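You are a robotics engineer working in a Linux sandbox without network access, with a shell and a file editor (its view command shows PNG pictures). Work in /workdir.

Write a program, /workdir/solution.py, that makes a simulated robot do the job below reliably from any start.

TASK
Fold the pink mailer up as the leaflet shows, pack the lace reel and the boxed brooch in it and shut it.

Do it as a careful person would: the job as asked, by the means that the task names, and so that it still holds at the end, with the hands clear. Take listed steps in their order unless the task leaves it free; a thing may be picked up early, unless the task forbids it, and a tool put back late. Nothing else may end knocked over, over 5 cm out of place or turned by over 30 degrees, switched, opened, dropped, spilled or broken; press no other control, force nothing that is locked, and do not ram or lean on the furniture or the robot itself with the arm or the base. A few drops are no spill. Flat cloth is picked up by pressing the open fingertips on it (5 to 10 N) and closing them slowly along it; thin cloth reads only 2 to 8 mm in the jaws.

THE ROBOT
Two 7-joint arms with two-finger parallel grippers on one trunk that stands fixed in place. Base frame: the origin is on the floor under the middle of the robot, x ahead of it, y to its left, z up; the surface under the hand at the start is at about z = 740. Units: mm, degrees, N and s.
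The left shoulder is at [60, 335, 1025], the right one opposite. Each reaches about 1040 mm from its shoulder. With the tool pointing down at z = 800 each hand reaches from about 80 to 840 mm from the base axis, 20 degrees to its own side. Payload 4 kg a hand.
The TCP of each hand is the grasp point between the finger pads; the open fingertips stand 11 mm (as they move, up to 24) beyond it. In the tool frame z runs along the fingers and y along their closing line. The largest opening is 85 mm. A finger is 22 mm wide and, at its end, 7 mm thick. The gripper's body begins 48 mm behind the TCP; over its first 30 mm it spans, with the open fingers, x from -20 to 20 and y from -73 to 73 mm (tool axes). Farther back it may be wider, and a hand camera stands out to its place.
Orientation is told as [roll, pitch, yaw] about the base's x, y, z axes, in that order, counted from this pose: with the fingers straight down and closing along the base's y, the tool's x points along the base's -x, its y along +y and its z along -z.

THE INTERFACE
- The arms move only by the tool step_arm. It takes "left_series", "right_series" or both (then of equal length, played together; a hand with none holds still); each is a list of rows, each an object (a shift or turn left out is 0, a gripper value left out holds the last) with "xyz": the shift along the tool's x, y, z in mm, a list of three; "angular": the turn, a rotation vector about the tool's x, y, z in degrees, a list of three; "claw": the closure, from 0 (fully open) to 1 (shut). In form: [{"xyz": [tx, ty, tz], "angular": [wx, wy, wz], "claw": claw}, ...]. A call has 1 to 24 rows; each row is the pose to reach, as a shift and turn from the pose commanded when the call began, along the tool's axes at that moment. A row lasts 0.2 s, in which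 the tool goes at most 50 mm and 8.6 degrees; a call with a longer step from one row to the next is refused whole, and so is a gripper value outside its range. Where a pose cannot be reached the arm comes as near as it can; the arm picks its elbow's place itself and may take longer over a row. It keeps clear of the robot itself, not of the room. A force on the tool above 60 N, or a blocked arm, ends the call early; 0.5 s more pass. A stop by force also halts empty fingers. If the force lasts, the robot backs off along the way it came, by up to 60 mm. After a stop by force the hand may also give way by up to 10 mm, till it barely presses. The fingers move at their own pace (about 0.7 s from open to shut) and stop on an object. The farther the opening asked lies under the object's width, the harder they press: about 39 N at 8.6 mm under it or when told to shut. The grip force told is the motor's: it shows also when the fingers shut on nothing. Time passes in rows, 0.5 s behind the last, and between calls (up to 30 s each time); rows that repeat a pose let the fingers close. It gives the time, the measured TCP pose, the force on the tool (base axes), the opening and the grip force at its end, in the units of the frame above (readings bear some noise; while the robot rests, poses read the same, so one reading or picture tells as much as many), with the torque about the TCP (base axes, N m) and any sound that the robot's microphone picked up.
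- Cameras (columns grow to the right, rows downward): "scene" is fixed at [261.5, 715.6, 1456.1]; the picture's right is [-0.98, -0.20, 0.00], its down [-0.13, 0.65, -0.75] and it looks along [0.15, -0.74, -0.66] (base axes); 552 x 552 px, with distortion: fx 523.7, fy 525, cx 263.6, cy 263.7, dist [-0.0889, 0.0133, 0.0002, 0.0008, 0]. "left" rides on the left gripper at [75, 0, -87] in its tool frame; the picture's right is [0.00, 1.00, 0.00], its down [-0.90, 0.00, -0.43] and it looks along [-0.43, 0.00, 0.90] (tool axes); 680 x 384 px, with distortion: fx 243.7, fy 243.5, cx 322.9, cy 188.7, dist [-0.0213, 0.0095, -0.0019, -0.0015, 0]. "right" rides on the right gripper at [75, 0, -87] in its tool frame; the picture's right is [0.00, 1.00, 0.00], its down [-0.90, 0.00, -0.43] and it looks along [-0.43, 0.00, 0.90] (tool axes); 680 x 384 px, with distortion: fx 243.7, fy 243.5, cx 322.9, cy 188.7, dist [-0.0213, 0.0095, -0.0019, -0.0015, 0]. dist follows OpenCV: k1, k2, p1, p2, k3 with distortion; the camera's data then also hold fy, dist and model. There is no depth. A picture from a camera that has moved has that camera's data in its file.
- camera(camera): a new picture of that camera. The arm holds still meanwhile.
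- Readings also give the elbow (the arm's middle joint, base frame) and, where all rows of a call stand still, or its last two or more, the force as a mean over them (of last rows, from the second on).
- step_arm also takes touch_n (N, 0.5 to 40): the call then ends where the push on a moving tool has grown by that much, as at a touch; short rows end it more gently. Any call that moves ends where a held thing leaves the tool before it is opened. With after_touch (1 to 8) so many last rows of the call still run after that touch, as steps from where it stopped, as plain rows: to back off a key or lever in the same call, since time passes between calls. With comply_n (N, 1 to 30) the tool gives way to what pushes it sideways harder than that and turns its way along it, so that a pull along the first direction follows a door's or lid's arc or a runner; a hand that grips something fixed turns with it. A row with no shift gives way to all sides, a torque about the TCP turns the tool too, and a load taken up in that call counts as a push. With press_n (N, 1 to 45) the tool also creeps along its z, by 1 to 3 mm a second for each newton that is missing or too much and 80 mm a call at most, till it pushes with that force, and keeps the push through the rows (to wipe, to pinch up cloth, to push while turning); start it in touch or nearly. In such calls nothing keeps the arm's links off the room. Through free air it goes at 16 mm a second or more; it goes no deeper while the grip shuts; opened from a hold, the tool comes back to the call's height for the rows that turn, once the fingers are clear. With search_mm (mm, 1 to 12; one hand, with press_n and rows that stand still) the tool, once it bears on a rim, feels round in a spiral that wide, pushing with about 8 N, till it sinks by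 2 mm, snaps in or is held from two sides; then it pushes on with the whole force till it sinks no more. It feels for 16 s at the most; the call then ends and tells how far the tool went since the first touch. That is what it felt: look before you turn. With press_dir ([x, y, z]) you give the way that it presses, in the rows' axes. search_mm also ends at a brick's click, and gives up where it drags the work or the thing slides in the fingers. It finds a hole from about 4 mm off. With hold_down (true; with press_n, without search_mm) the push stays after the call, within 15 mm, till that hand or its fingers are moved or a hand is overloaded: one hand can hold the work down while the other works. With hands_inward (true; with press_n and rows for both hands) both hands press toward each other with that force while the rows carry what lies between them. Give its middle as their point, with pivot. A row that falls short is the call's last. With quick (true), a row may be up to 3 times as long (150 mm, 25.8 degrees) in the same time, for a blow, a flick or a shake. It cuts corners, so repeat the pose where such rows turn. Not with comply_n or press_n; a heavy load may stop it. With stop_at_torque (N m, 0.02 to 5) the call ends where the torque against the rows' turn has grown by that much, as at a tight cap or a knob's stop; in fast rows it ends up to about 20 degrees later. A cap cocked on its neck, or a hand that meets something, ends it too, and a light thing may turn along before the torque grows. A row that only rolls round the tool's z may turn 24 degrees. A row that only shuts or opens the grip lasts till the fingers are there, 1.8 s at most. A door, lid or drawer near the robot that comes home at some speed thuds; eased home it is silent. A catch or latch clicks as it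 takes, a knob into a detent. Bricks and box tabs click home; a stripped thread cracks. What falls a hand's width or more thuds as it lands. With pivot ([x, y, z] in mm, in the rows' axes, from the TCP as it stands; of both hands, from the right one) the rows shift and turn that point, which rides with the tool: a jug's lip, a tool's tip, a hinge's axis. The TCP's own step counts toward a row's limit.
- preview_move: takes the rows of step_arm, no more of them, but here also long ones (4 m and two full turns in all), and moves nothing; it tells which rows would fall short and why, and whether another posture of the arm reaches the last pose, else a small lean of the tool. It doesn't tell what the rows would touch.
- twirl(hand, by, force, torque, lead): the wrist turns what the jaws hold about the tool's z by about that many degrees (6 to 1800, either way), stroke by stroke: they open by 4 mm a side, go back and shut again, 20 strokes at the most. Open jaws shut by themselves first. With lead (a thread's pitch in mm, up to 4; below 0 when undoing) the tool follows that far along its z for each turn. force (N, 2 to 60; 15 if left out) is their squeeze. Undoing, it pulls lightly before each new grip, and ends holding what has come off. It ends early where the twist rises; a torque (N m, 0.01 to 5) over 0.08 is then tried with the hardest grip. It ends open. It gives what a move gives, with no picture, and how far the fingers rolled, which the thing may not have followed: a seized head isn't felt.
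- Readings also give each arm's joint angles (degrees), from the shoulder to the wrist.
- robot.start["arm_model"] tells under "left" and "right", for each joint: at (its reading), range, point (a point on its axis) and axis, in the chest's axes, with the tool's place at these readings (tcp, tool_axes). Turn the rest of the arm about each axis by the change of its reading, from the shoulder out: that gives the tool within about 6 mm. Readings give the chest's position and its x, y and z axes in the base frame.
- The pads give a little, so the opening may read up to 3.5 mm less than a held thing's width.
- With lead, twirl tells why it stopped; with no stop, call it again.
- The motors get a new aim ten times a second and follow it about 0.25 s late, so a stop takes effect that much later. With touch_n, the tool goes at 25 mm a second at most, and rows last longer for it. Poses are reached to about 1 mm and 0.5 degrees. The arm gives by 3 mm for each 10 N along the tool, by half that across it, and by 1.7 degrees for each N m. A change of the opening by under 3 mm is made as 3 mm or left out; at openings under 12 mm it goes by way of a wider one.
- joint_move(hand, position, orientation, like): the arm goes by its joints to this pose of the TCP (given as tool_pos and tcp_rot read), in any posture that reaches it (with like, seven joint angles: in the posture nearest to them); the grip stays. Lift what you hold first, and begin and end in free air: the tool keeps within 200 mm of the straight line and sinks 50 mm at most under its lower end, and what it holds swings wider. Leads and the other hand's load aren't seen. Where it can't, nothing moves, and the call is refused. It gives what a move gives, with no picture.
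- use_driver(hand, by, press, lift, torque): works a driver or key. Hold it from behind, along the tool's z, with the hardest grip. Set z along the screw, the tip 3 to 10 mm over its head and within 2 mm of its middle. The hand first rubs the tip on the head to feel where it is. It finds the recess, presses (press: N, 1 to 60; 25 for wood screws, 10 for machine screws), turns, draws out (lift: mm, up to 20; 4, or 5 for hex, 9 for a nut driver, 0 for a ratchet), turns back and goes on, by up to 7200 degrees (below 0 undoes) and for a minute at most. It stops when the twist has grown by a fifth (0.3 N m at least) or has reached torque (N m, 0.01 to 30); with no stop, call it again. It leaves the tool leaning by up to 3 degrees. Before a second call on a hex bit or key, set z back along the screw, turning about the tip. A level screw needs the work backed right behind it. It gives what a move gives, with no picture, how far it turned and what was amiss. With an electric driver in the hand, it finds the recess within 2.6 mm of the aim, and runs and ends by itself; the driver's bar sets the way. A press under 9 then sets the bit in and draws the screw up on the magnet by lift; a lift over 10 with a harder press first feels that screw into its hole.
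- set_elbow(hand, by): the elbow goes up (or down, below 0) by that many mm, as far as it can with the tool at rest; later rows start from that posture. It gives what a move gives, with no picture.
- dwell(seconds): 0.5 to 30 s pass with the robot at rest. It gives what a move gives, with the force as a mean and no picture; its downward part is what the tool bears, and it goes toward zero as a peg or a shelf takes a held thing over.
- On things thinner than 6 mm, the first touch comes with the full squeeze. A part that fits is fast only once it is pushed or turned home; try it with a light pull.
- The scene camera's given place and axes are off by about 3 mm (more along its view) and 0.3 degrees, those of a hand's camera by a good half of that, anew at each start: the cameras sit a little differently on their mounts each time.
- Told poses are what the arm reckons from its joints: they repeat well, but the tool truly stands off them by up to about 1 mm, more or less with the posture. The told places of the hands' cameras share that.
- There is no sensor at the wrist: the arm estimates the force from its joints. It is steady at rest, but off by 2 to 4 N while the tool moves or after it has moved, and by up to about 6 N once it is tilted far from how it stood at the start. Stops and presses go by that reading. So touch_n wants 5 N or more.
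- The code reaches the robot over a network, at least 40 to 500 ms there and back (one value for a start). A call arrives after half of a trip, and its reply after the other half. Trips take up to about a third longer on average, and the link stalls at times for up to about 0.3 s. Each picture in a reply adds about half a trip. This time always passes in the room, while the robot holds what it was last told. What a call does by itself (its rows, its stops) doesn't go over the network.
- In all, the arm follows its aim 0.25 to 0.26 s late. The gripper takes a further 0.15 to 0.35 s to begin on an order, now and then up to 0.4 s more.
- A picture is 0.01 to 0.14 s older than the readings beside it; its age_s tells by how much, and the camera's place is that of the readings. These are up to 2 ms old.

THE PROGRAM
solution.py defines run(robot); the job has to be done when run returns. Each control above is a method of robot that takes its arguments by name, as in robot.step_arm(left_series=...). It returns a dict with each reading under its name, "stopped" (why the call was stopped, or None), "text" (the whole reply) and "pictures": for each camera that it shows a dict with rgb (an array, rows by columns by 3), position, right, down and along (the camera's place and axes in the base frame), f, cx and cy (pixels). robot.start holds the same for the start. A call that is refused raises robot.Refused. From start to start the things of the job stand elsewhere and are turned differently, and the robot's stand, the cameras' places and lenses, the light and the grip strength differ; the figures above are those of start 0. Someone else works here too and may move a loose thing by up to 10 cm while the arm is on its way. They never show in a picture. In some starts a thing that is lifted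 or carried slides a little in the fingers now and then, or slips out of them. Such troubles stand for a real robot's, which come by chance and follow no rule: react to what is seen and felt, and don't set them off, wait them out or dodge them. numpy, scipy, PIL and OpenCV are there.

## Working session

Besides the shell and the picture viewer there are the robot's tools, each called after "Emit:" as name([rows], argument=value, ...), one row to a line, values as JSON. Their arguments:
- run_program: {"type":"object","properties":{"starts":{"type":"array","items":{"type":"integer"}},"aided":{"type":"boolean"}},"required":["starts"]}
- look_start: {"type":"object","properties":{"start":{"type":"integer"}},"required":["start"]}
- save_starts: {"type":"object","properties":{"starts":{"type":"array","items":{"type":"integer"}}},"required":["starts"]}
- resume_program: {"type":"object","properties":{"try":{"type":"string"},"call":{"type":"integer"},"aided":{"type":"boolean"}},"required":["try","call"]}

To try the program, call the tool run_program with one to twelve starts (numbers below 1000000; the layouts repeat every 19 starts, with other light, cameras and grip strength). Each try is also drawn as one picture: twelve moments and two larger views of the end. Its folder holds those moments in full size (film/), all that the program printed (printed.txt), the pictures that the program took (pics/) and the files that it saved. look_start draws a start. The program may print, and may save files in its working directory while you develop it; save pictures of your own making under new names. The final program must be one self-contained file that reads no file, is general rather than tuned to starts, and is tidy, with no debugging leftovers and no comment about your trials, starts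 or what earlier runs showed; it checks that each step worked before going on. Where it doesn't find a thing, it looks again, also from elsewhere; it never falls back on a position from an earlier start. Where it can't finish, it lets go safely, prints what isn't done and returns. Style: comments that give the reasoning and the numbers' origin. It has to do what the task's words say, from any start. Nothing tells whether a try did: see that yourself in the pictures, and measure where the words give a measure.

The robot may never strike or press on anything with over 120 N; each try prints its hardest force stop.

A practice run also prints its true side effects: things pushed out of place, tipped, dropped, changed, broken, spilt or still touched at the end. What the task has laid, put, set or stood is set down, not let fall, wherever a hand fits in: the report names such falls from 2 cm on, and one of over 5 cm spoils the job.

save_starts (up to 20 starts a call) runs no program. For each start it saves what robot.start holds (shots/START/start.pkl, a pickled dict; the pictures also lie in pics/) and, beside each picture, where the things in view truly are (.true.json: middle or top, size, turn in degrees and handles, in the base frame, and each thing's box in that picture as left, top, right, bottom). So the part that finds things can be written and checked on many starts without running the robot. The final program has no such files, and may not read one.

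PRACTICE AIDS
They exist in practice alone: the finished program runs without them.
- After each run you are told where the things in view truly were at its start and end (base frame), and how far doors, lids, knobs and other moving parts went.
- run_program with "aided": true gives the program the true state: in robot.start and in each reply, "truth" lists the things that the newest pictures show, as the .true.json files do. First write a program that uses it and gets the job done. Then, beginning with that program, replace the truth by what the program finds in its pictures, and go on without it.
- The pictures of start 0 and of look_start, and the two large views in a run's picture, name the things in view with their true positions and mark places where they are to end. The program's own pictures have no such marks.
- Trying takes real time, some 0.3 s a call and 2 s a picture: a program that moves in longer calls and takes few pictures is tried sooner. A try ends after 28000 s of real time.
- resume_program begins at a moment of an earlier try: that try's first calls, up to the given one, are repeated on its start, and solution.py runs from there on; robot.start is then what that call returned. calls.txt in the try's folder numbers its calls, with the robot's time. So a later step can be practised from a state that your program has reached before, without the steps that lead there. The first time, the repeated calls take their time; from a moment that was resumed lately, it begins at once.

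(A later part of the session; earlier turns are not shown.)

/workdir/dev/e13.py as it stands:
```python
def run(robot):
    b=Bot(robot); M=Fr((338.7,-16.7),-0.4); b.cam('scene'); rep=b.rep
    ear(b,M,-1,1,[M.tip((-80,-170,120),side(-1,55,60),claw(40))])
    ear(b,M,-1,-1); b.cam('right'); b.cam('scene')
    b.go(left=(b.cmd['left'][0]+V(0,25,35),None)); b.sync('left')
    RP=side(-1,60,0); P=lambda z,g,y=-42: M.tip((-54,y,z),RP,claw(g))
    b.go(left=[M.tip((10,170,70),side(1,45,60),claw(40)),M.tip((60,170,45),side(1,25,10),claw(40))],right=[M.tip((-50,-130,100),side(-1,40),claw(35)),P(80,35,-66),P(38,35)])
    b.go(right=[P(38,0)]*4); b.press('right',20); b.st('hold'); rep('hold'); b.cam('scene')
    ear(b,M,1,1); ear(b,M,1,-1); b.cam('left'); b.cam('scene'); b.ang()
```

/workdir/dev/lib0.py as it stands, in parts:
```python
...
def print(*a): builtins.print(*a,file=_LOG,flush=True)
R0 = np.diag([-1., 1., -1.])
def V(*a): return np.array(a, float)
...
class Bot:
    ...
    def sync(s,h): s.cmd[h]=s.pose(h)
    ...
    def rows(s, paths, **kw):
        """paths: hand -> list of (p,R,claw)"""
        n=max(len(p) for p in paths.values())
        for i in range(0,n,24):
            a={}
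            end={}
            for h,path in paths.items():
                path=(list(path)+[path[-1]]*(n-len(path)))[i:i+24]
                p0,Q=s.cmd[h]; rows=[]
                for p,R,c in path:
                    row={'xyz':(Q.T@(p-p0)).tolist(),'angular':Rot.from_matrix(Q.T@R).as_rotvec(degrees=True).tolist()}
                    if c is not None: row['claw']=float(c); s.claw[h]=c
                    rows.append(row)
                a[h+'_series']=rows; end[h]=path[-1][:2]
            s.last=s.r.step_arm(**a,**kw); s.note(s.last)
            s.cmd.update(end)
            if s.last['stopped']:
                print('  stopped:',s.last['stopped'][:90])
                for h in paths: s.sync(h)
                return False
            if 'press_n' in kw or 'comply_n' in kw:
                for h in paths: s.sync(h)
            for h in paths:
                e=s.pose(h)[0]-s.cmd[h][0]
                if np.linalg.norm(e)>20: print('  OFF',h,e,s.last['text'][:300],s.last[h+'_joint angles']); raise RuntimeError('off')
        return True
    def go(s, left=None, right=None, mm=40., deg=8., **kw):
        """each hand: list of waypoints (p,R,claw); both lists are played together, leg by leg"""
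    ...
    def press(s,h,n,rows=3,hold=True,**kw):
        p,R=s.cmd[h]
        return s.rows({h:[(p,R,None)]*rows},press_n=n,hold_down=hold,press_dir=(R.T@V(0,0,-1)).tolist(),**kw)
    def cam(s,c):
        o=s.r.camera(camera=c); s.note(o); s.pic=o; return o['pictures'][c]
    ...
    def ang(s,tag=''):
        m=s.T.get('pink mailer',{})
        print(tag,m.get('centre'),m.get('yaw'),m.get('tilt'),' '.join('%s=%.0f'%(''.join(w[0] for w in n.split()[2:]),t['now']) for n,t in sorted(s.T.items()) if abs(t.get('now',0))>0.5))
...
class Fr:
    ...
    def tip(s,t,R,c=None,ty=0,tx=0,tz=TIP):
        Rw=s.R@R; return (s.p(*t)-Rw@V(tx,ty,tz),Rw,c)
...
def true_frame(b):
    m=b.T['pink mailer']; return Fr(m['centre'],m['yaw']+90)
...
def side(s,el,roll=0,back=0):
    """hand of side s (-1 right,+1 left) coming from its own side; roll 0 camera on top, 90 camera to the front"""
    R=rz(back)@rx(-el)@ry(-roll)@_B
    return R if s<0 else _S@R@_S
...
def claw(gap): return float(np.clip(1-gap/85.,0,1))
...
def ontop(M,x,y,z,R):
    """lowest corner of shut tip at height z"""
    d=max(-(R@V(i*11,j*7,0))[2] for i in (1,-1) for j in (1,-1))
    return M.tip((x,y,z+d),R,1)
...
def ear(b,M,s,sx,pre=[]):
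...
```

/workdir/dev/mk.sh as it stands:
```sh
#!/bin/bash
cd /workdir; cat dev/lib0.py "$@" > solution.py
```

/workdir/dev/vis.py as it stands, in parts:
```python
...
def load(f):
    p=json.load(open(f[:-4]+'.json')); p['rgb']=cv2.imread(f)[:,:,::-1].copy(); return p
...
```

```bash
cd /workdir; python3 - <<'E'
import pickle,numpy as np
np.set_printoptions(suppress=True,precision=2,linewidth=200)
s=pickle.load(open('shots/0/start.pkl','rb'))
m=s['arm_model']
for h in ('left','right'):
    print(h,{k:(v if k!='joints' else None) for k,v in m[h].items()} if isinstance(m[h],dict) else type(m[h]))
    for j in m[h].get('joints',[]): print('  ',j)
print([k for k in s if k not in('arm_model','pictures','text')])
for i in range(19):
    s=pickle.load(open(f'shots/{i}/start.pkl','rb')); print(i,s['chest position'],s['left_tool_pos'],s['right_tool_pos'],np.array(s['left_joint angles']).round(0))
E
```

```text
left {'at': [-1.93, 17.78, -36.51, 87.09, 10.71, 78.64, 144.6], 'range': [[-175.0, 175.0], [-126.0, 126.0], [-175.0, 175.0], [2.0, 145.0], [-175.0, 175.0], [-117.0, 117.0], [-175.0, 175.0]], 'point': [[60.0, 330.0, -128.4], [59.8, 335.4, 0.0], [123.8, 343.9, 200.3], [184.6, 340.8, 401.8], [347.8, 217.3, 362.0], [432.3, 157.0, 341.1], [432.3, 156.9, 173.7]], 'axis': [[0.0, 0.0, -1.0], [-0.0337, 0.9994, 0.0], [0.3052, 0.0103, 0.9522], [0.5392, 0.8224, -0.1817], [0.7994, -0.5676, -0.1968], [0.579, 0.8153, 0.0005], [0.0005, 0.0003, -1.0]], 'slides': [False, False, False, False, False, False, False], 'tcp': [432.4, 156.9, 31.6], 'tool_axes': [[-1.0, -0.0003, -0.0005], [-0.0003, 1.0, 0.0003], [0.0005, 0.0003, -1.0]]}
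right {'at': [-23.87, 29.66, -58.56, 84.54, 25.38, 79.98, 144.22], 'range': [[-175.0, 175.0], [-126.0, 126.0], [-175.0, 175.0], [2.0, 145.0], [-175.0, 175.0], [-117.0, 117.0], [-175.0, 175.0]], 'point': [[60.0, -330.0, -128.4], [57.8, -334.9, 0.0], [150.4, -382.9, 182.8], [242.7, -420.0, 368.3], [406.3, -295.2, 334.7], [490.9, -234.2, 316.3], [490.7, -234.0, 148.8]], 'axis': [[0.0, 0.0, 1.0], [0.4046, 0.9145, 0.0], [-0.4525, 0.2002, -0.869], [-0.467, 0.777, 0.4222], [-0.7993, -0.5751, 0.1742], [-0.584, 0.8118, 0.0002], [0.0002, -0.0001, 1.0]], 'slides': [False, False, False, False, False, False, False], 'tcp': [490.7, -234.0, 6.8], 'tool_axes': [[-1.0, 0.0009, 0.0002], [0.0009, 1.0, 0.0001], [-0.0002, 0.0001, -1.0]]}
['stopped', 'time', 'left_tool_pos', 'left_tcp_rot', 'left_force', 'left_ft_torque', 'left_finger_gap', 'left_finger_force', 'left_joint angles', 'left_elbow', 'right_tool_pos', 'right_tcp_rot', 'right_force', 'right_ft_torque', 'right_finger_gap', 'right_finger_force', 'right_joint angles', 'right_elbow', 'chest position', 'chest axes']
0 [-0.1, -0.1, 1024.9] [432.0, 157.1, 1056.5] [490.8, -233.7, 1031.5] [ -2.  18. -36.  87.  11.  79. 145.]
1 [-0.1, 0.0, 1024.9] [553.8, 307.2, 981.7] [507.7, -194.3, 1027.3] [-28.  39. -56.  80.  32.  78. 151.]
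2 [-0.0, 0.1, 1024.9] [546.4, 308.2, 984.9] [522.8, -147.6, 1016.7] [  38.   37.   62.   84.  -33.   79. -154.]
3 [-0.1, -0.1, 1024.7] [500.0, 213.1, 1058.5] [442.4, -126.7, 1069.7] [-10.  25. -38.  78.  15.  82. 152.]
4 [-0.0, -0.1, 1024.6] [448.7, 102.0, 1042.5] [564.4, -497.2, 974.3] [ 14.  22. -25.  82.  10.  78. 142.]
5 [-0.1, -0.1, 1024.7] [516.2, 169.2, 1000.1] [499.0, -217.2, 982.6] [ -5.  32. -40.  80.  20.  76. 144.]
6 [0.2, 0.1, 1024.8] [444.8, 117.4, 1081.5] [472.2, -269.7, 1022.4] [ 13.  19. -22.  78.   7.  84. 145.]
7 [-0.1, -0.1, 1024.8] [451.1, 88.3, 1082.9] [445.6, -405.4, 1050.4] [ 18.  22. -22.  74.   8.  86. 141.]
8 [-0.0, -0.2, 1024.7] [525.9, 135.5, 1001.9] [528.1, -364.7, 988.9] [  6.  32. -29.  76.  15.  76. 145.]
9 [0.1, 0.0, 1024.7] [374.3, 37.0, 1056.4] [527.5, -526.9, 992.9] [ 25.  19. -25.  84.   8.  79. 130.]
10 [-0.1, -0.1, 1025.0] [520.7, 156.0, 992.9] [480.5, -254.8, 1051.8] [ -2.  33. -39.  79.  21.  75. 142.]
11 [0.0, -0.2, 1024.8] [501.6, 376.4, 983.5] [524.4, -141.0, 994.2] [  33.   30.   60.   93.  -27.   73. -148.]
12 [-0.1, 0.0, 1024.7] [542.9, 35.0, 1063.2] [478.5, -379.4, 1067.3] [ 24.  38. -18.  51.  11.  92. 143.]
13 [0.1, -0.2, 1024.8] [523.2, 148.2, 1028.2] [432.2, -154.3, 1071.3] [  1.  31. -34.  74.  17.  80. 145.]
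14 [-0.1, 0.1, 1024.8] [511.4, 184.8, 1003.2] [510.9, -186.2, 1029.3] [ -8.  31. -43.  82.  21.  76. 144.]
15 [-0.1, -0.0, 1024.9] [455.6, 61.3, 1016.4] [513.8, -445.0, 1012.2] [ 21.  26. -20.  80.   9.  76. 138.]
16 [0.1, -0.3, 1024.6] [538.5, 320.8, 996.9] [536.3, -89.8, 975.3] [-35.  42. -70.  82.  40.  83. 146.]
17 [0.2, -0.1, 1024.7] [375.3, -23.2, 1052.7] [529.3, -428.9, 1035.2] [ 33.  25. -24.  76.  10.  82. 124.]
18 [-0.0, -0.0, 1025.0] [486.9, 241.1, 1062.3] [513.3, -178.1, 996.6] [ -5.  19. -24.  82.   8.  80. 161.]
```

```bash
cd /workdir
python3 - <<'E'
s=open('dev/lib0.py').read()
s=s.replace("""                for h in paths: s.sync(h)
                return False""","""                for h in paths: s.sync(h)
                if 'held thing' in s.last['stopped'] and not getattr(s,'carry',0):
                    return s.go(**{h:paths[h][-1] for h in paths},**kw)
                return False""")
s=s.replace("""        n=max(len(p) for p in paths.values())
""","""        n=max(len(p) for p in paths.values())
        for h,path in paths.items():
            d=min(np.linalg.norm(p-309.5*R[:,2]-V(60,335 if h=='left' else -335,1025)) for p,R,c in path)
            if d<262: print('  NEAR',h,round(d))
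""")
open('dev/lib0.py','w').write(s)
s=open('dev/e13.py').read()
s=s.replace("""    ear(b,M,-1,1,[M.tip((-80,-170,120),side(-1,55,60),claw(40))])""","""    b.go(left=(b.cmd['left'][0]+V(0,25,35),None),right=M.tip((-85,0,80),R0,0)); b.sync('left')
    b.go(left=M.tip((20,180,70),side(1,55,90),1),right=M.tip((-85,0,12),R0,0,tz=11))
    b.go(left=M.tip((130,180,70),side(1,55,90),1),right=[M.tip((46,0,12),R0,0,tz=11),M.tip((46,0,12),R0,0,tz=11),M.tip((25,0,20),R0,0,tz=11),M.tip((25,0,90),R0,0,tz=11)],mm=20); b.cam('scene'); b.cam('right'); b.ang()
    M=true_frame(b); R3=side(1,55,90)
    b.go(left=[ontop(M,0,100,60,R3),ontop(M,0,50,25,R3),ontop(M,0,50,5,R3)],right=[M.tip((-60,-170,120),side(-1,60,60),claw(40)),M.tip((60,-190,70),side(-1,30,10),claw(40))]); b.press('left',30)
    ear(b,M,-1,1)""")
open('dev/e13.py','w').write(s)
E
dev/mk.sh dev/e13.py
```

```text
(no output)
```

Emit:
resume_program(try="runs/020_start0", call=45, aided=true)

```text
start 0: the program ran to its end; ended at 160 s after 37 calls; force stops 0; side effects: mailer front is still touched; picture: runs/022_start0/film.png
truly, at the start (base frame, mm): pink mailer middle [376.0, -24.0, 741.0], turned -91.0 degrees; lace reel middle [366.0, 316.0, 749.0], turned -76.0 degrees; pink mailer inside top [380.0, -24.0, 743.0], turned -91.0 degrees; boxed brooch middle [427.0, -339.0, 749.0], turned 124.0 degrees; pink mailer right back ear middle [455.0, -128.0, 741.0], turned to 0.0 degrees (shut 90.0, open 0.0); pink mailer right inner wall middle [373.0, -208.0, 741.0], turned to -0.0 degrees (shut 90.0, open 0.0); pink mailer right lid wing middle [538.0, -122.0, 741.0], turned to 0.0 degrees (shut 90.0, open 0.0); pink mailer right wall top middle [373.0, -174.0, 741.0], turned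 to -0.0 degrees (shut 90.0, open 0.0); pink mailer left inner wall middle [379.0, 160.0, 741.0], turned to -0.0 degrees (shut 90.0, open 0.0); pink mailer left wall top middle [378.0, 126.0, 741.0], turned to -0.0 degrees (shut 90.0, open 0.0); pink mailer left back ear middle [459.0, 77.0, 741.0], turned to 0.0 degrees (shut 90.0, open 0.0); pink mailer left outer wall middle [378.0, 91.0, 741.0], turned to -0.0 degrees (shut 90.0, open 0.0); pink mailer right outer wall middle [374.0, -139.0, 741.0], turned to -0.0 degrees (shut 90.0, open 0.0); pink mailer left lid wing middle [542.0, 68.0, 741.0], turned to 0.0 degrees (shut 90.0, open 0.0); pink mailer left front ear middle [296.0, 80.0, 741.0], turned to -0.0 degrees (shut 90.0, open 0.0); pink mailer back wall middle [459.0, -26.0, 741.0], turned to -0.0 degrees (shut 90.0, open 0.0)
truly, at the end (base frame, mm): pink mailer middle [458.0, -6.0, 742.0], turned -90.0 degrees; lace reel middle [366.0, 316.0, 749.0], turned -76.0 degrees; pink mailer inside top [462.0, -6.0, 743.0], turned -90.0 degrees; boxed brooch middle [427.0, -339.0, 749.0], turned 124.0 degrees; pink mailer right front ear middle [429.0, -86.0, 772.0], turned to 90.2 degrees (shut 90.0, open 0.0); pink mailer left wall top middle [457.0, 144.0, 742.0], turned to -0.8 degrees (shut 90.0, open 0.0); pink mailer front wall middle [406.0, -7.0, 773.0], turned to 89.1 degrees (shut 90.0, open 0.0); pink mailer left inner wall middle [457.0, 178.0, 742.0], turned to 0.8 degrees (shut 90.0, open 0.0); pink mailer left outer wall middle [457.0, 109.0, 742.0], turned to 0.2 degrees (shut 90.0, open 0.0); pink mailer left front ear middle [428.0, 72.0, 772.0], turned to 92.6 degrees (shut 90.0, open 0.0); pink mailer right outer wall middle [459.0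, -121.0, 742.0], turned to 0.4 degrees (shut 90.0, open 0.0); pink mailer right back ear middle [499.0, -87.0, 778.0], turned to 88.6 degrees (shut 90.0, open 0.0); pink mailer left back ear middle [499.0, 81.0, 777.0], turned to 70.9 degrees (shut 90.0, open 0.0); pink mailer right wall top middle [459.0, -156.0, 742.0], turned to 0.9 degrees (shut 90.0, open 0.0); pink mailer back wall middle [520.0, -6.0, 771.0], turned to 70.0 degrees (shut 90.0, open 0.0); pink mailer right lid wing middle [535.0, -101.0, 850.0], turned to 0.0 degrees (shut 90.0, open 0.0)
truly, parts that move: pink mailer right back ear turns from 90 (shut) to 0 (open) degrees: 0 at the start, -1.7 to 168.5 on the way, 88.6 at the end; pink mailer right inner wall turns from 90 (shut) to 0 (open) degrees: -0 at the start, -0 to 0.1 on the way, 0.1 at the end; pink mailer right lid wing turns from 90 (shut) to 0 (open) degrees: 0 at the start, 0 to 0.1 on the way, 0 at the end; pink mailer right wall top turns from 90 (shut) to 0 (open) degrees: -0 at the start, -0 to 1.3 on the way, 0.9 at the end; pink mailer left inner wall turns from 90 (shut) to 0 (open) degrees: -0 at the start, -0 to 0.9 on the way, 0.8 at the end; pink mailer left wall top turns from 90 (shut) to 0 (open) degrees: -0 at the start, -0.9 to -0 on the way, -0.8 at the end; pink mailer left back ear turns from 90 (shut) to 0 (open) degrees: 0 at the start, -5.3 to 169.6 on the way, 70.9 at the end; pink mailer left outer wall turns from 90 (shut) to 0 (open) degrees: -0 at the start, -0 to 1 on the way, 0.2 at the end
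```

```bash
cd /workdir; dev/L; ls runs/022*/pics
```

```text
/workdir/runs/022_start0
  NEAR left 259
 [457.0, -13.0, 741.0] -90.0 0 bw=74 fw=81 lbe=-5 liw=1 llw=-5 lwt=-1 l=15 rbe=-2 tf=1
pre t=106 F[-0.6  0.6  4. ] e[-0.  -0.2 -0.7] [457.0, -13.0, 741.0] -90.0 0 bw=74 fw=81 lbe=-5 liw=1 llw=-5 lwt=-1 l=15 rbe=-2 tf=1
90 t=109 F[-0.9  0.4  4.5] e[ 1.1 -0.3 -1. ] [457.0, -13.0, 741.0] -90.0 0 bw=83 fw=81 lbe=-5 liw=1 llw=-6 lwt=-1 l=15 rbe=100 tf=1
in t=110 F[-0.1  0.3  2.9] e[ 1.  -0.4 -1.5] [457.0, -13.0, 741.0] -90.0 0 bw=82 fw=81 lbe=-5 liw=1 llw=-6 lwt=-1 l=13 rbe=143 tf=1
sq t=112 F[1.3 0.  5.3] e[ 2.1 -1.  -1.2] [457.0, -13.0, 741.0] -90.0 0 bw=87 fw=81 lbe=-5 liw=1 llw=-9 lwt=-1 l=11 rbe=168 tf=1
 t=112.1 l p[457.7  50.  764.1] e[ 0.4 -0.3  0. ] F[-5.2  7.4 30.9] g0.0/28 | r p[505.1 -79.2 781.7] e[ 2.1 -1.  -1.2] F[1.3 0.  5.3] g19.2/2
out t=115 F[-1.7  2.3  4.1] e[ 0.8 -0.2 -1.3] [457.0, -14.0, 741.0] -91.0 0 bw=76 fw=81 lbe=-5 liw=1 llw=-6 lwt=-1 l=11 rbe=89 tf=1
pre t=117 F[-1.4  1.7  3.3] e[ 0.6 -0.4 -1.1] [457.0, -14.0, 741.0] -91.0 0 bw=76 fw=81 lbe=-5 liw=1 llw=-6 lwt=-1 l=13 rbe=89 tf=1
90 t=119 F[-2.6 -1.1  4.5] e[ 1.  -2.9 -0.4] [459.0, -14.0, 741.0] -90.0 0 bw=76 fw=94 lbe=-5 liw=1 llw=-6 low=1 lwt=-1 l=13 rbe=89 rfe=47 rwt=1 tf=1
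in t=121 F[-0.3  0.2  3.4] e[ 0.8 -0.  -1.1] [459.0, -14.0, 741.0] -90.0 0 bw=75 fw=79 lbe=-5 liw=1 llw=-6 low=1 lwt=-1 l=13 rbe=89 rfe=147 rwt=1 tf=1
sq t=123 F[-0.7  2.   3.1] e[ 1.2  0.4 -1.7] [459.0, -14.0, 741.0] -90.0 0 bw=75 fw=87 lbe=-5 liw=1 llw=-6 low=1 lwt=-1 l=13 rbe=89 rfe=168 rwt=1 tf=1
 t=122.7 l p[459.3  49.7 763.8] e[ 2.  -0.6 -0.3] F[-2.7  6.1 30.2] g0.0/29 | r p[411.3 -77.3 781.3] e[ 1.2  0.4 -1.7] F[-0.7  2.   3.1] g15.6/1
out t=125 F[-1.2  4.6  3.5] e[ 1.   0.4 -1.2] [459.0, -14.0, 741.0] -90.0 0 bw=75 fw=77 lbe=-5 liw=1 llw=-6 low=1 lwt=-1 l=13 rbe=89 rfe=91 rwt=1 tf=1
hold t=135.6 l p[517.3 177.9 794.9] e[ 0.3 -0.9 -0.2] F[-0.8  3.2 -1.1] g40.0/0 | r p[403.7 -67.2 797.8] e[0. 0. 0.] F[-3.1 -2.4 19.2] g2.9/34
hold t=136 F[-3.1 -2.4 19.2] e[0. 0. 0.] [455.0, -11.0, 742.0] -90.0 0 bw=74 fw=90 lbe=-5 liw=1 llw=-6 lwt=-1 l=13 rbe=89 rfe=91 rwt=1 tf=1
pre t=138 F[ 1.2  3.8 -1.3] e[-0.  -0.4 -0. ] [455.0, -11.0, 742.0] -90.0 0 bw=74 fw=90 lbe=-3 liw=1 llw=-6 lwt=-1 l=13 rbe=89 rfe=91 rwt=1 tf=1
90 t=140 F[ 0.4  6.6 -1.6] e[0.1 0.3 0.1] [455.0, -11.0, 743.0] -90.0 1 bw=92 fw=92 lbe=110 liw=1 llw=-6 lwt=-1 l=13 rbe=89 rfe=91 row=1 rwt=1 tf=1
in t=142 F[-0.8  3.3 -0.4] e[ 0.1 -0.5 -0.2] [455.0, -11.0, 741.0] -90.0 0 bw=82 fw=90 lbe=144 liw=1 llw=-6 lwt=-1 l=13 rbe=89 rfe=91 row=1 rwt=1 tf=1
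sq t=145 F[2.4 6.2 0. ] e[ 1.6  0.6 -0. ] [455.0, -11.0, 742.0] -90.0 0 bw=87 fw=90 lbe=170 liw=1 llw=-6 lwt=-1 l=13 rbe=89 rfe=91 row=1 rwt=1 tf=1
 t=144.6 l p[504.6  52.8 782.9] e[ 1.6  0.6 -0. ] F[2.4 6.2 0. ] g18.5/2 | r p[404.3 -66.7 797.6] e[ 0.6  0.5 -0.2] F[-1.6 -2.6 20.6] g2.9/34
out t=148 F[-0.5  2.8  0.2] e[ 1.1 -0.9 -0.6] [460.0, -4.0, 742.0] -90.0 0 bw=79 fw=88 lbe=71 liw=1 llw=-5 lwt=-1 l=13 rbe=89 rfe=90 rwt=1 tf=1
pre t=151 F[-0.1  4.1 -1.8] e[ 0.2 -0.5  0.3] [460.0, -5.0, 742.0] -90.0 0 bw=79 fw=89 lbe=71 liw=1 llw=-5 lwt=-1 l=15 rbe=89 rfe=90 rwt=1 tf=1
90 t=152 F[-0.2  5.9 -1.3] e[0.8 0.5 0.5] [460.0, -7.0, 742.0] -90.0 0 bw=79 fw=89 lbe=71 lfe=119 liw=1 llw=-5 lwt=-1 l=15 rbe=89 rfe=90 rwt=1 tf=1
in t=154 F[ 0.8  3.8 -0.8] e[ 0.2 -1.5  0.4] [459.0, -7.0, 742.0] -90.0 0 bw=78 fw=89 lbe=74 lfe=152 liw=1 llw=-5 lwt=-1 l=15 rbe=89 rfe=90 rwt=1 tf=1
sq t=156 F[ 1.8  3.4 -1.4] e[ 0.5 -0.9  0.2] [459.0, -7.0, 742.0] -90.0 0 bw=77 fw=89 lbe=74 lfe=171 liw=1 llw=-5 lwt=-1 l=15 rbe=89 rfe=90 rwt=1 tf=1
 t=156.0 l p[410.6  50.8 783.2] e[ 0.5 -0.9  0.2] F[ 1.8  3.4 -1.4] g14.8/0 | r p[406.8 -64.5 795.4] e[ 3.1  2.7 -2.4] F[ 2.   3.7 20.4] g3.1/34
out t=159 F[ 1.4  2.6 -1.1] e[ 0.6 -0.5  0.9] [458.0, -6.0, 742.0] -90.0 0 bw=70 fw=89 lbe=71 lfe=93 liw=1 llw=-5 lwt=-1 l=15 rbe=89 rfe=90 rwt=1 tf=1
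 [458.0, -6.0, 742.0] -90.0 0 bw=70 fw=89 lbe=71 lfe=93 liw=1 llw=-5 lwt=-1 l=15 rbe=89 rfe=90 rwt=1 tf=1
066_scene.json
066_scene.png
071_scene.json
071_scene.png
072_right.json
072_right.png
089_right.json
089_right.png
090_scene.json
090_scene.png
096_scene.json
096_scene.png
109_left.json
109_left.png
110_scene.json
110_scene.png
```

```bash
cd /workdir; ls; ls dev runs; cat dev/lib0.py
```

```text
dev
pics
runs
shots
solution.py
start0
v
dev:
L
e1.py
e10.py
e11.py
e12.py
e13.py
e2.py
e3.py
e4.py
e5.py
e6.py
e7.py
e8.py
e9.py
g1.py
geo.py
lib0.py
mk.sh
mont.py
t1.py
vis.py

runs:
002_start0
003_start0
004_start0
005_start0
006_start0
007_start0
008_start0
009_start0
010_start0
011_start0
012_start0
013_start0
014_start0
015_start0
016_start0
017_start0
018_start0
019_start0
020_start0
021_start0
022_start0
import numpy as np, cv2, time, os, json
from scipy.spatial.transform import Rotation as Rot
np.set_printoptions(suppress=True, precision=1, linewidth=200)
_LOG=open('log.txt','w')
import builtins
def print(*a): builtins.print(*a,file=_LOG,flush=True)
R0 = np.diag([-1., 1., -1.])
def V(*a): return np.array(a, float)
def unit(v): v=np.asarray(v,float); return v/np.linalg.norm(v)
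def rx(a): return Rot.from_euler('x', a, degrees=True).as_matrix()
def ry(a): return Rot.from_euler('y', a, degrees=True).as_matrix()
def rz(a): return Rot.from_euler('z', a, degrees=True).as_matrix()
def rv(axis,a): return Rot.from_rotvec(unit(axis)*np.radians(a)).as_matrix()
def rpy(r): return Rot.from_euler('xyz', r, degrees=True).as_matrix() @ R0
def to_rpy(R): return Rot.from_matrix(R @ R0.T).as_euler('xyz', degrees=True)
def frame(z, y):
    z=unit(z); y=np.asarray(y,float); y=unit(y-z*(y@z)); return np.c_[np.cross(y,z), y, z]
HANDS=('left','right')
class Bot:
    def __init__(s, robot):
        s.r=robot; s.last=robot.start; s.cmd={}; s.claw={}; s.T={}
        for h in HANDS: s.sync(h); s.claw[h]=None
        s.note(robot.start)
    def note(s, o):
        for t in o.get('truth',[]) or []: s.T[t['name']]=t
    def pose(s,h): return V(*s.last[h+'_tool_pos']), rpy(s.last[h+'_tcp_rot'])
    def sync(s,h): s.cmd[h]=s.pose(h)
    def force(s,h): return V(*s.last[h+'_force'])
    def rows(s, paths, **kw):
        """paths: hand -> list of (p,R,claw)"""
        n=max(len(p) for p in paths.values())
        for h,path in paths.items():
            d=min(np.linalg.norm(p-309.5*R[:,2]-V(60,335 if h=='left' else -335,1025)) for p,R,c in path)
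            if d<262: print('  NEAR',h,round(d))
        for i in range(0,n,24):
            a={}
            end={}
            for h,path in paths.items():
                path=(list(path)+[path[-1]]*(n-len(path)))[i:i+24]
                p0,Q=s.cmd[h]; rows=[]
                for p,R,c in path:
                    row={'xyz':(Q.T@(p-p0)).tolist(),'angular':Rot.from_matrix(Q.T@R).as_rotvec(degrees=True).tolist()}
                    if c is not None: row['claw']=float(c); s.claw[h]=c
                    rows.append(row)
                a[h+'_series']=rows; end[h]=path[-1][:2]
            s.last=s.r.step_arm(**a,**kw); s.note(s.last)
            s.cmd.update(end)
            if s.last['stopped']:
                print('  stopped:',s.last['stopped'][:90])
                for h in paths: s.sync(h)
                if 'held thing' in s.last['stopped'] and not getattr(s,'carry',0):
                    return s.go(**{h:paths[h][-1] for h in paths},**kw)
                return False
            if 'press_n' in kw or 'comply_n' in kw:
                for h in paths: s.sync(h)
            for h in paths:
                e=s.pose(h)[0]-s.cmd[h][0]
                if np.linalg.norm(e)>20: print('  OFF',h,e,s.last['text'][:300],s.last[h+'_joint angles']); raise RuntimeError('off')
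        return True
    def go(s, left=None, right=None, mm=40., deg=8., **kw):
        """each hand: list of waypoints (p,R,claw); both lists are played together, leg by leg"""
        W={h:(w if isinstance(w,list) else [w]) for h,w in (('left',left),('right',right)) if w is not None}
        n=max(len(w) for w in W.values()); cur={h:s.cmd[h] for h in W}; out={h:[] for h in W}
        for k in range(n):
            tg={}; m=1
            for h,w in W.items():
                t=w[min(k,len(w)-1)]; p=cur[h][0] if t[0] is None else np.asarray(t[0],float); R=cur[h][1] if t[1] is None else t[1]
                d=Rot.from_matrix(cur[h][1].T@R).as_rotvec()
                tg[h]=(p,R,t[2] if len(t)>2 else None,d)
                m=max(m,int(np.ceil(max(np.linalg.norm(p-cur[h][0])/mm,np.degrees(np.linalg.norm(d))/deg)-1e-6)))
            for h,(p,R,c,d) in tg.items():
                for j in range(1,m+1):
                    out[h].append((cur[h][0]+(p-cur[h][0])*j/m, cur[h][1]@Rot.from_rotvec(d*j/m).as_matrix(), c))
                cur[h]=(p,R)
        return s.rows(out,**kw)
    def press(s,h,n,rows=3,hold=True,**kw):
        p,R=s.cmd[h]
        return s.rows({h:[(p,R,None)]*rows},press_n=n,hold_down=hold,press_dir=(R.T@V(0,0,-1)).tolist(),**kw)
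    def cam(s,c):
        o=s.r.camera(camera=c); s.note(o); s.pic=o; return o['pictures'][c]
    def st(s,tag=''):
        o=s.last
        print(tag,'t=%.1f'%o['time'],' | '.join('%s p%s e%s F%s g%.1f/%.0f'%(h[0],V(*o[h+'_tool_pos']),s.pose(h)[0]-s.cmd[h][0],V(*o[h+'_force']),o[h+'_finger_gap'],o[h+'_finger_force']) for h in HANDS))
    def ang(s,tag=''):
        m=s.T.get('pink mailer',{})
        print(tag,m.get('centre'),m.get('yaw'),m.get('tilt'),' '.join('%s=%.0f'%(''.join(w[0] for w in n.split()[2:]),t['now']) for n,t in sorted(s.T.items()) if abs(t.get('now',0))>0.5))
TIP=24.
class Fr:
    """mailer frame: origin on the table under the base's middle"""
    def __init__(s,c,yaw): s.c=V(c[0],c[1],740.); s.R=rz(yaw); s.yaw=yaw
    def p(s,*a): return s.c+s.R@V(*a)
    def tip(s,t,R,c=None,ty=0,tx=0,tz=TIP):
        Rw=s.R@R; return (s.p(*t)-Rw@V(tx,ty,tz),Rw,c)
    def inv(s,p): return s.R.T@(np.asarray(p,float)-s.c)
def true_frame(b):
    m=b.T['pink mailer']; return Fr(m['centre'],m['yaw']+90)
_B=np.array([[0,1,0],[0,0,1],[1,0,0.]]); _S=np.diag([1.,-1,1])
def side(s,el,roll=0,back=0):
    """hand of side s (-1 right,+1 left) coming from its own side; roll 0 camera on top, 90 camera to the front"""
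    R=rz(back)@rx(-el)@ry(-roll)@_B
    return R if s<0 else _S@R@_S
def tipz(gap): return 24-30.3*(0.997-np.sqrt(1-((gap/2+4.5)/57.15)**2))
def claw(gap): return float(np.clip(1-gap/85.,0,1))
def _lift(s,h,d=V(0,0,30),c=None):
    s.go(**{h:(s.cmd[h][0]+d,None,c)}); s.sync(h)
Bot.lift=_lift
def _dw(s,t): s.last=s.r.dwell(seconds=t); s.note(s.last)
Bot.dw=_dw
def onwall(M,th,r,y,R,sx=1):
    """shut tip against the outer face of the back (sx=1) or front (-1) wall at angle th"""
    a=np.radians(th); u=V(sx*np.cos(a),0,np.sin(a)); n=V(-sx*np.sin(a),0,np.cos(a))
    d=max((R@V(i*11,j*7,0))@n for i in (1,-1) for j in (1,-1))
    return M.tip(V(sx*51.6,y,1.4)+r*u-(1.4+d)*n,R,1)
def ontop(M,x,y,z,R):
    """lowest corner of shut tip at height z"""
    d=max(-(R@V(i*11,j*7,0))[2] for i in (1,-1) for j in (1,-1))
    return M.tip((x,y,z+d),R,1)
def onarc(M,a,r,y,R,th):
    """shut tip behind a flap of direction th, contact at polar (a,r) about the back crease"""
    a=np.radians(a); t=np.radians(th); n=V(-np.sin(t),0,np.cos(t))
    d=max((R@V(i*11,j*7,0))@n for i in (1,-1) for j in (1,-1))
    return M.tip(V(51.6+r*np.cos(a),y,1.4+r*np.sin(a))-d*n,R,1)
def _rep(b,t,h='right'): b.ang('%s t=%.0f F%s e%s'%(t,b.last['time'],b.force(h),b.pose(h)[0]-b.cmd[h][0]))
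Bot.rep=_rep
HAND={-1:'right',1:'left'}
def ear(b,M,s,sx,pre=[]):
    h=HAND[s]; yaw=12 if sx>0 else 6
    R=side(s,20,0,-sx*yaw)
    def P(u,v,g=40,z=35): return M.tip((sx*u,s*v,z),R,claw(g),ty=sx*s*g/2,tz=tipz(g))
    b.go(**{h:pre+[P(86,150),P(84,110)]}); b.rep('pre',h)
    b.go(**{h:[P(52,112),P(40,104),P(32,92),P(29,82)]},mm=20); b.rep('90',h)
    b.go(**{h:[P(29,70),P(26,56),P(26,43)]},mm=20); b.rep('in',h)
    g=18 if sx>0 else 15
    b.go(**{h:[P(41.7,42,g)]*6}); b.rep('sq',h); b.st()
    b.go(**{h:[P(22,43)]*3+[P(25,70),P(28,100),P(28,140)]},mm=20); b.rep('out',h)
```

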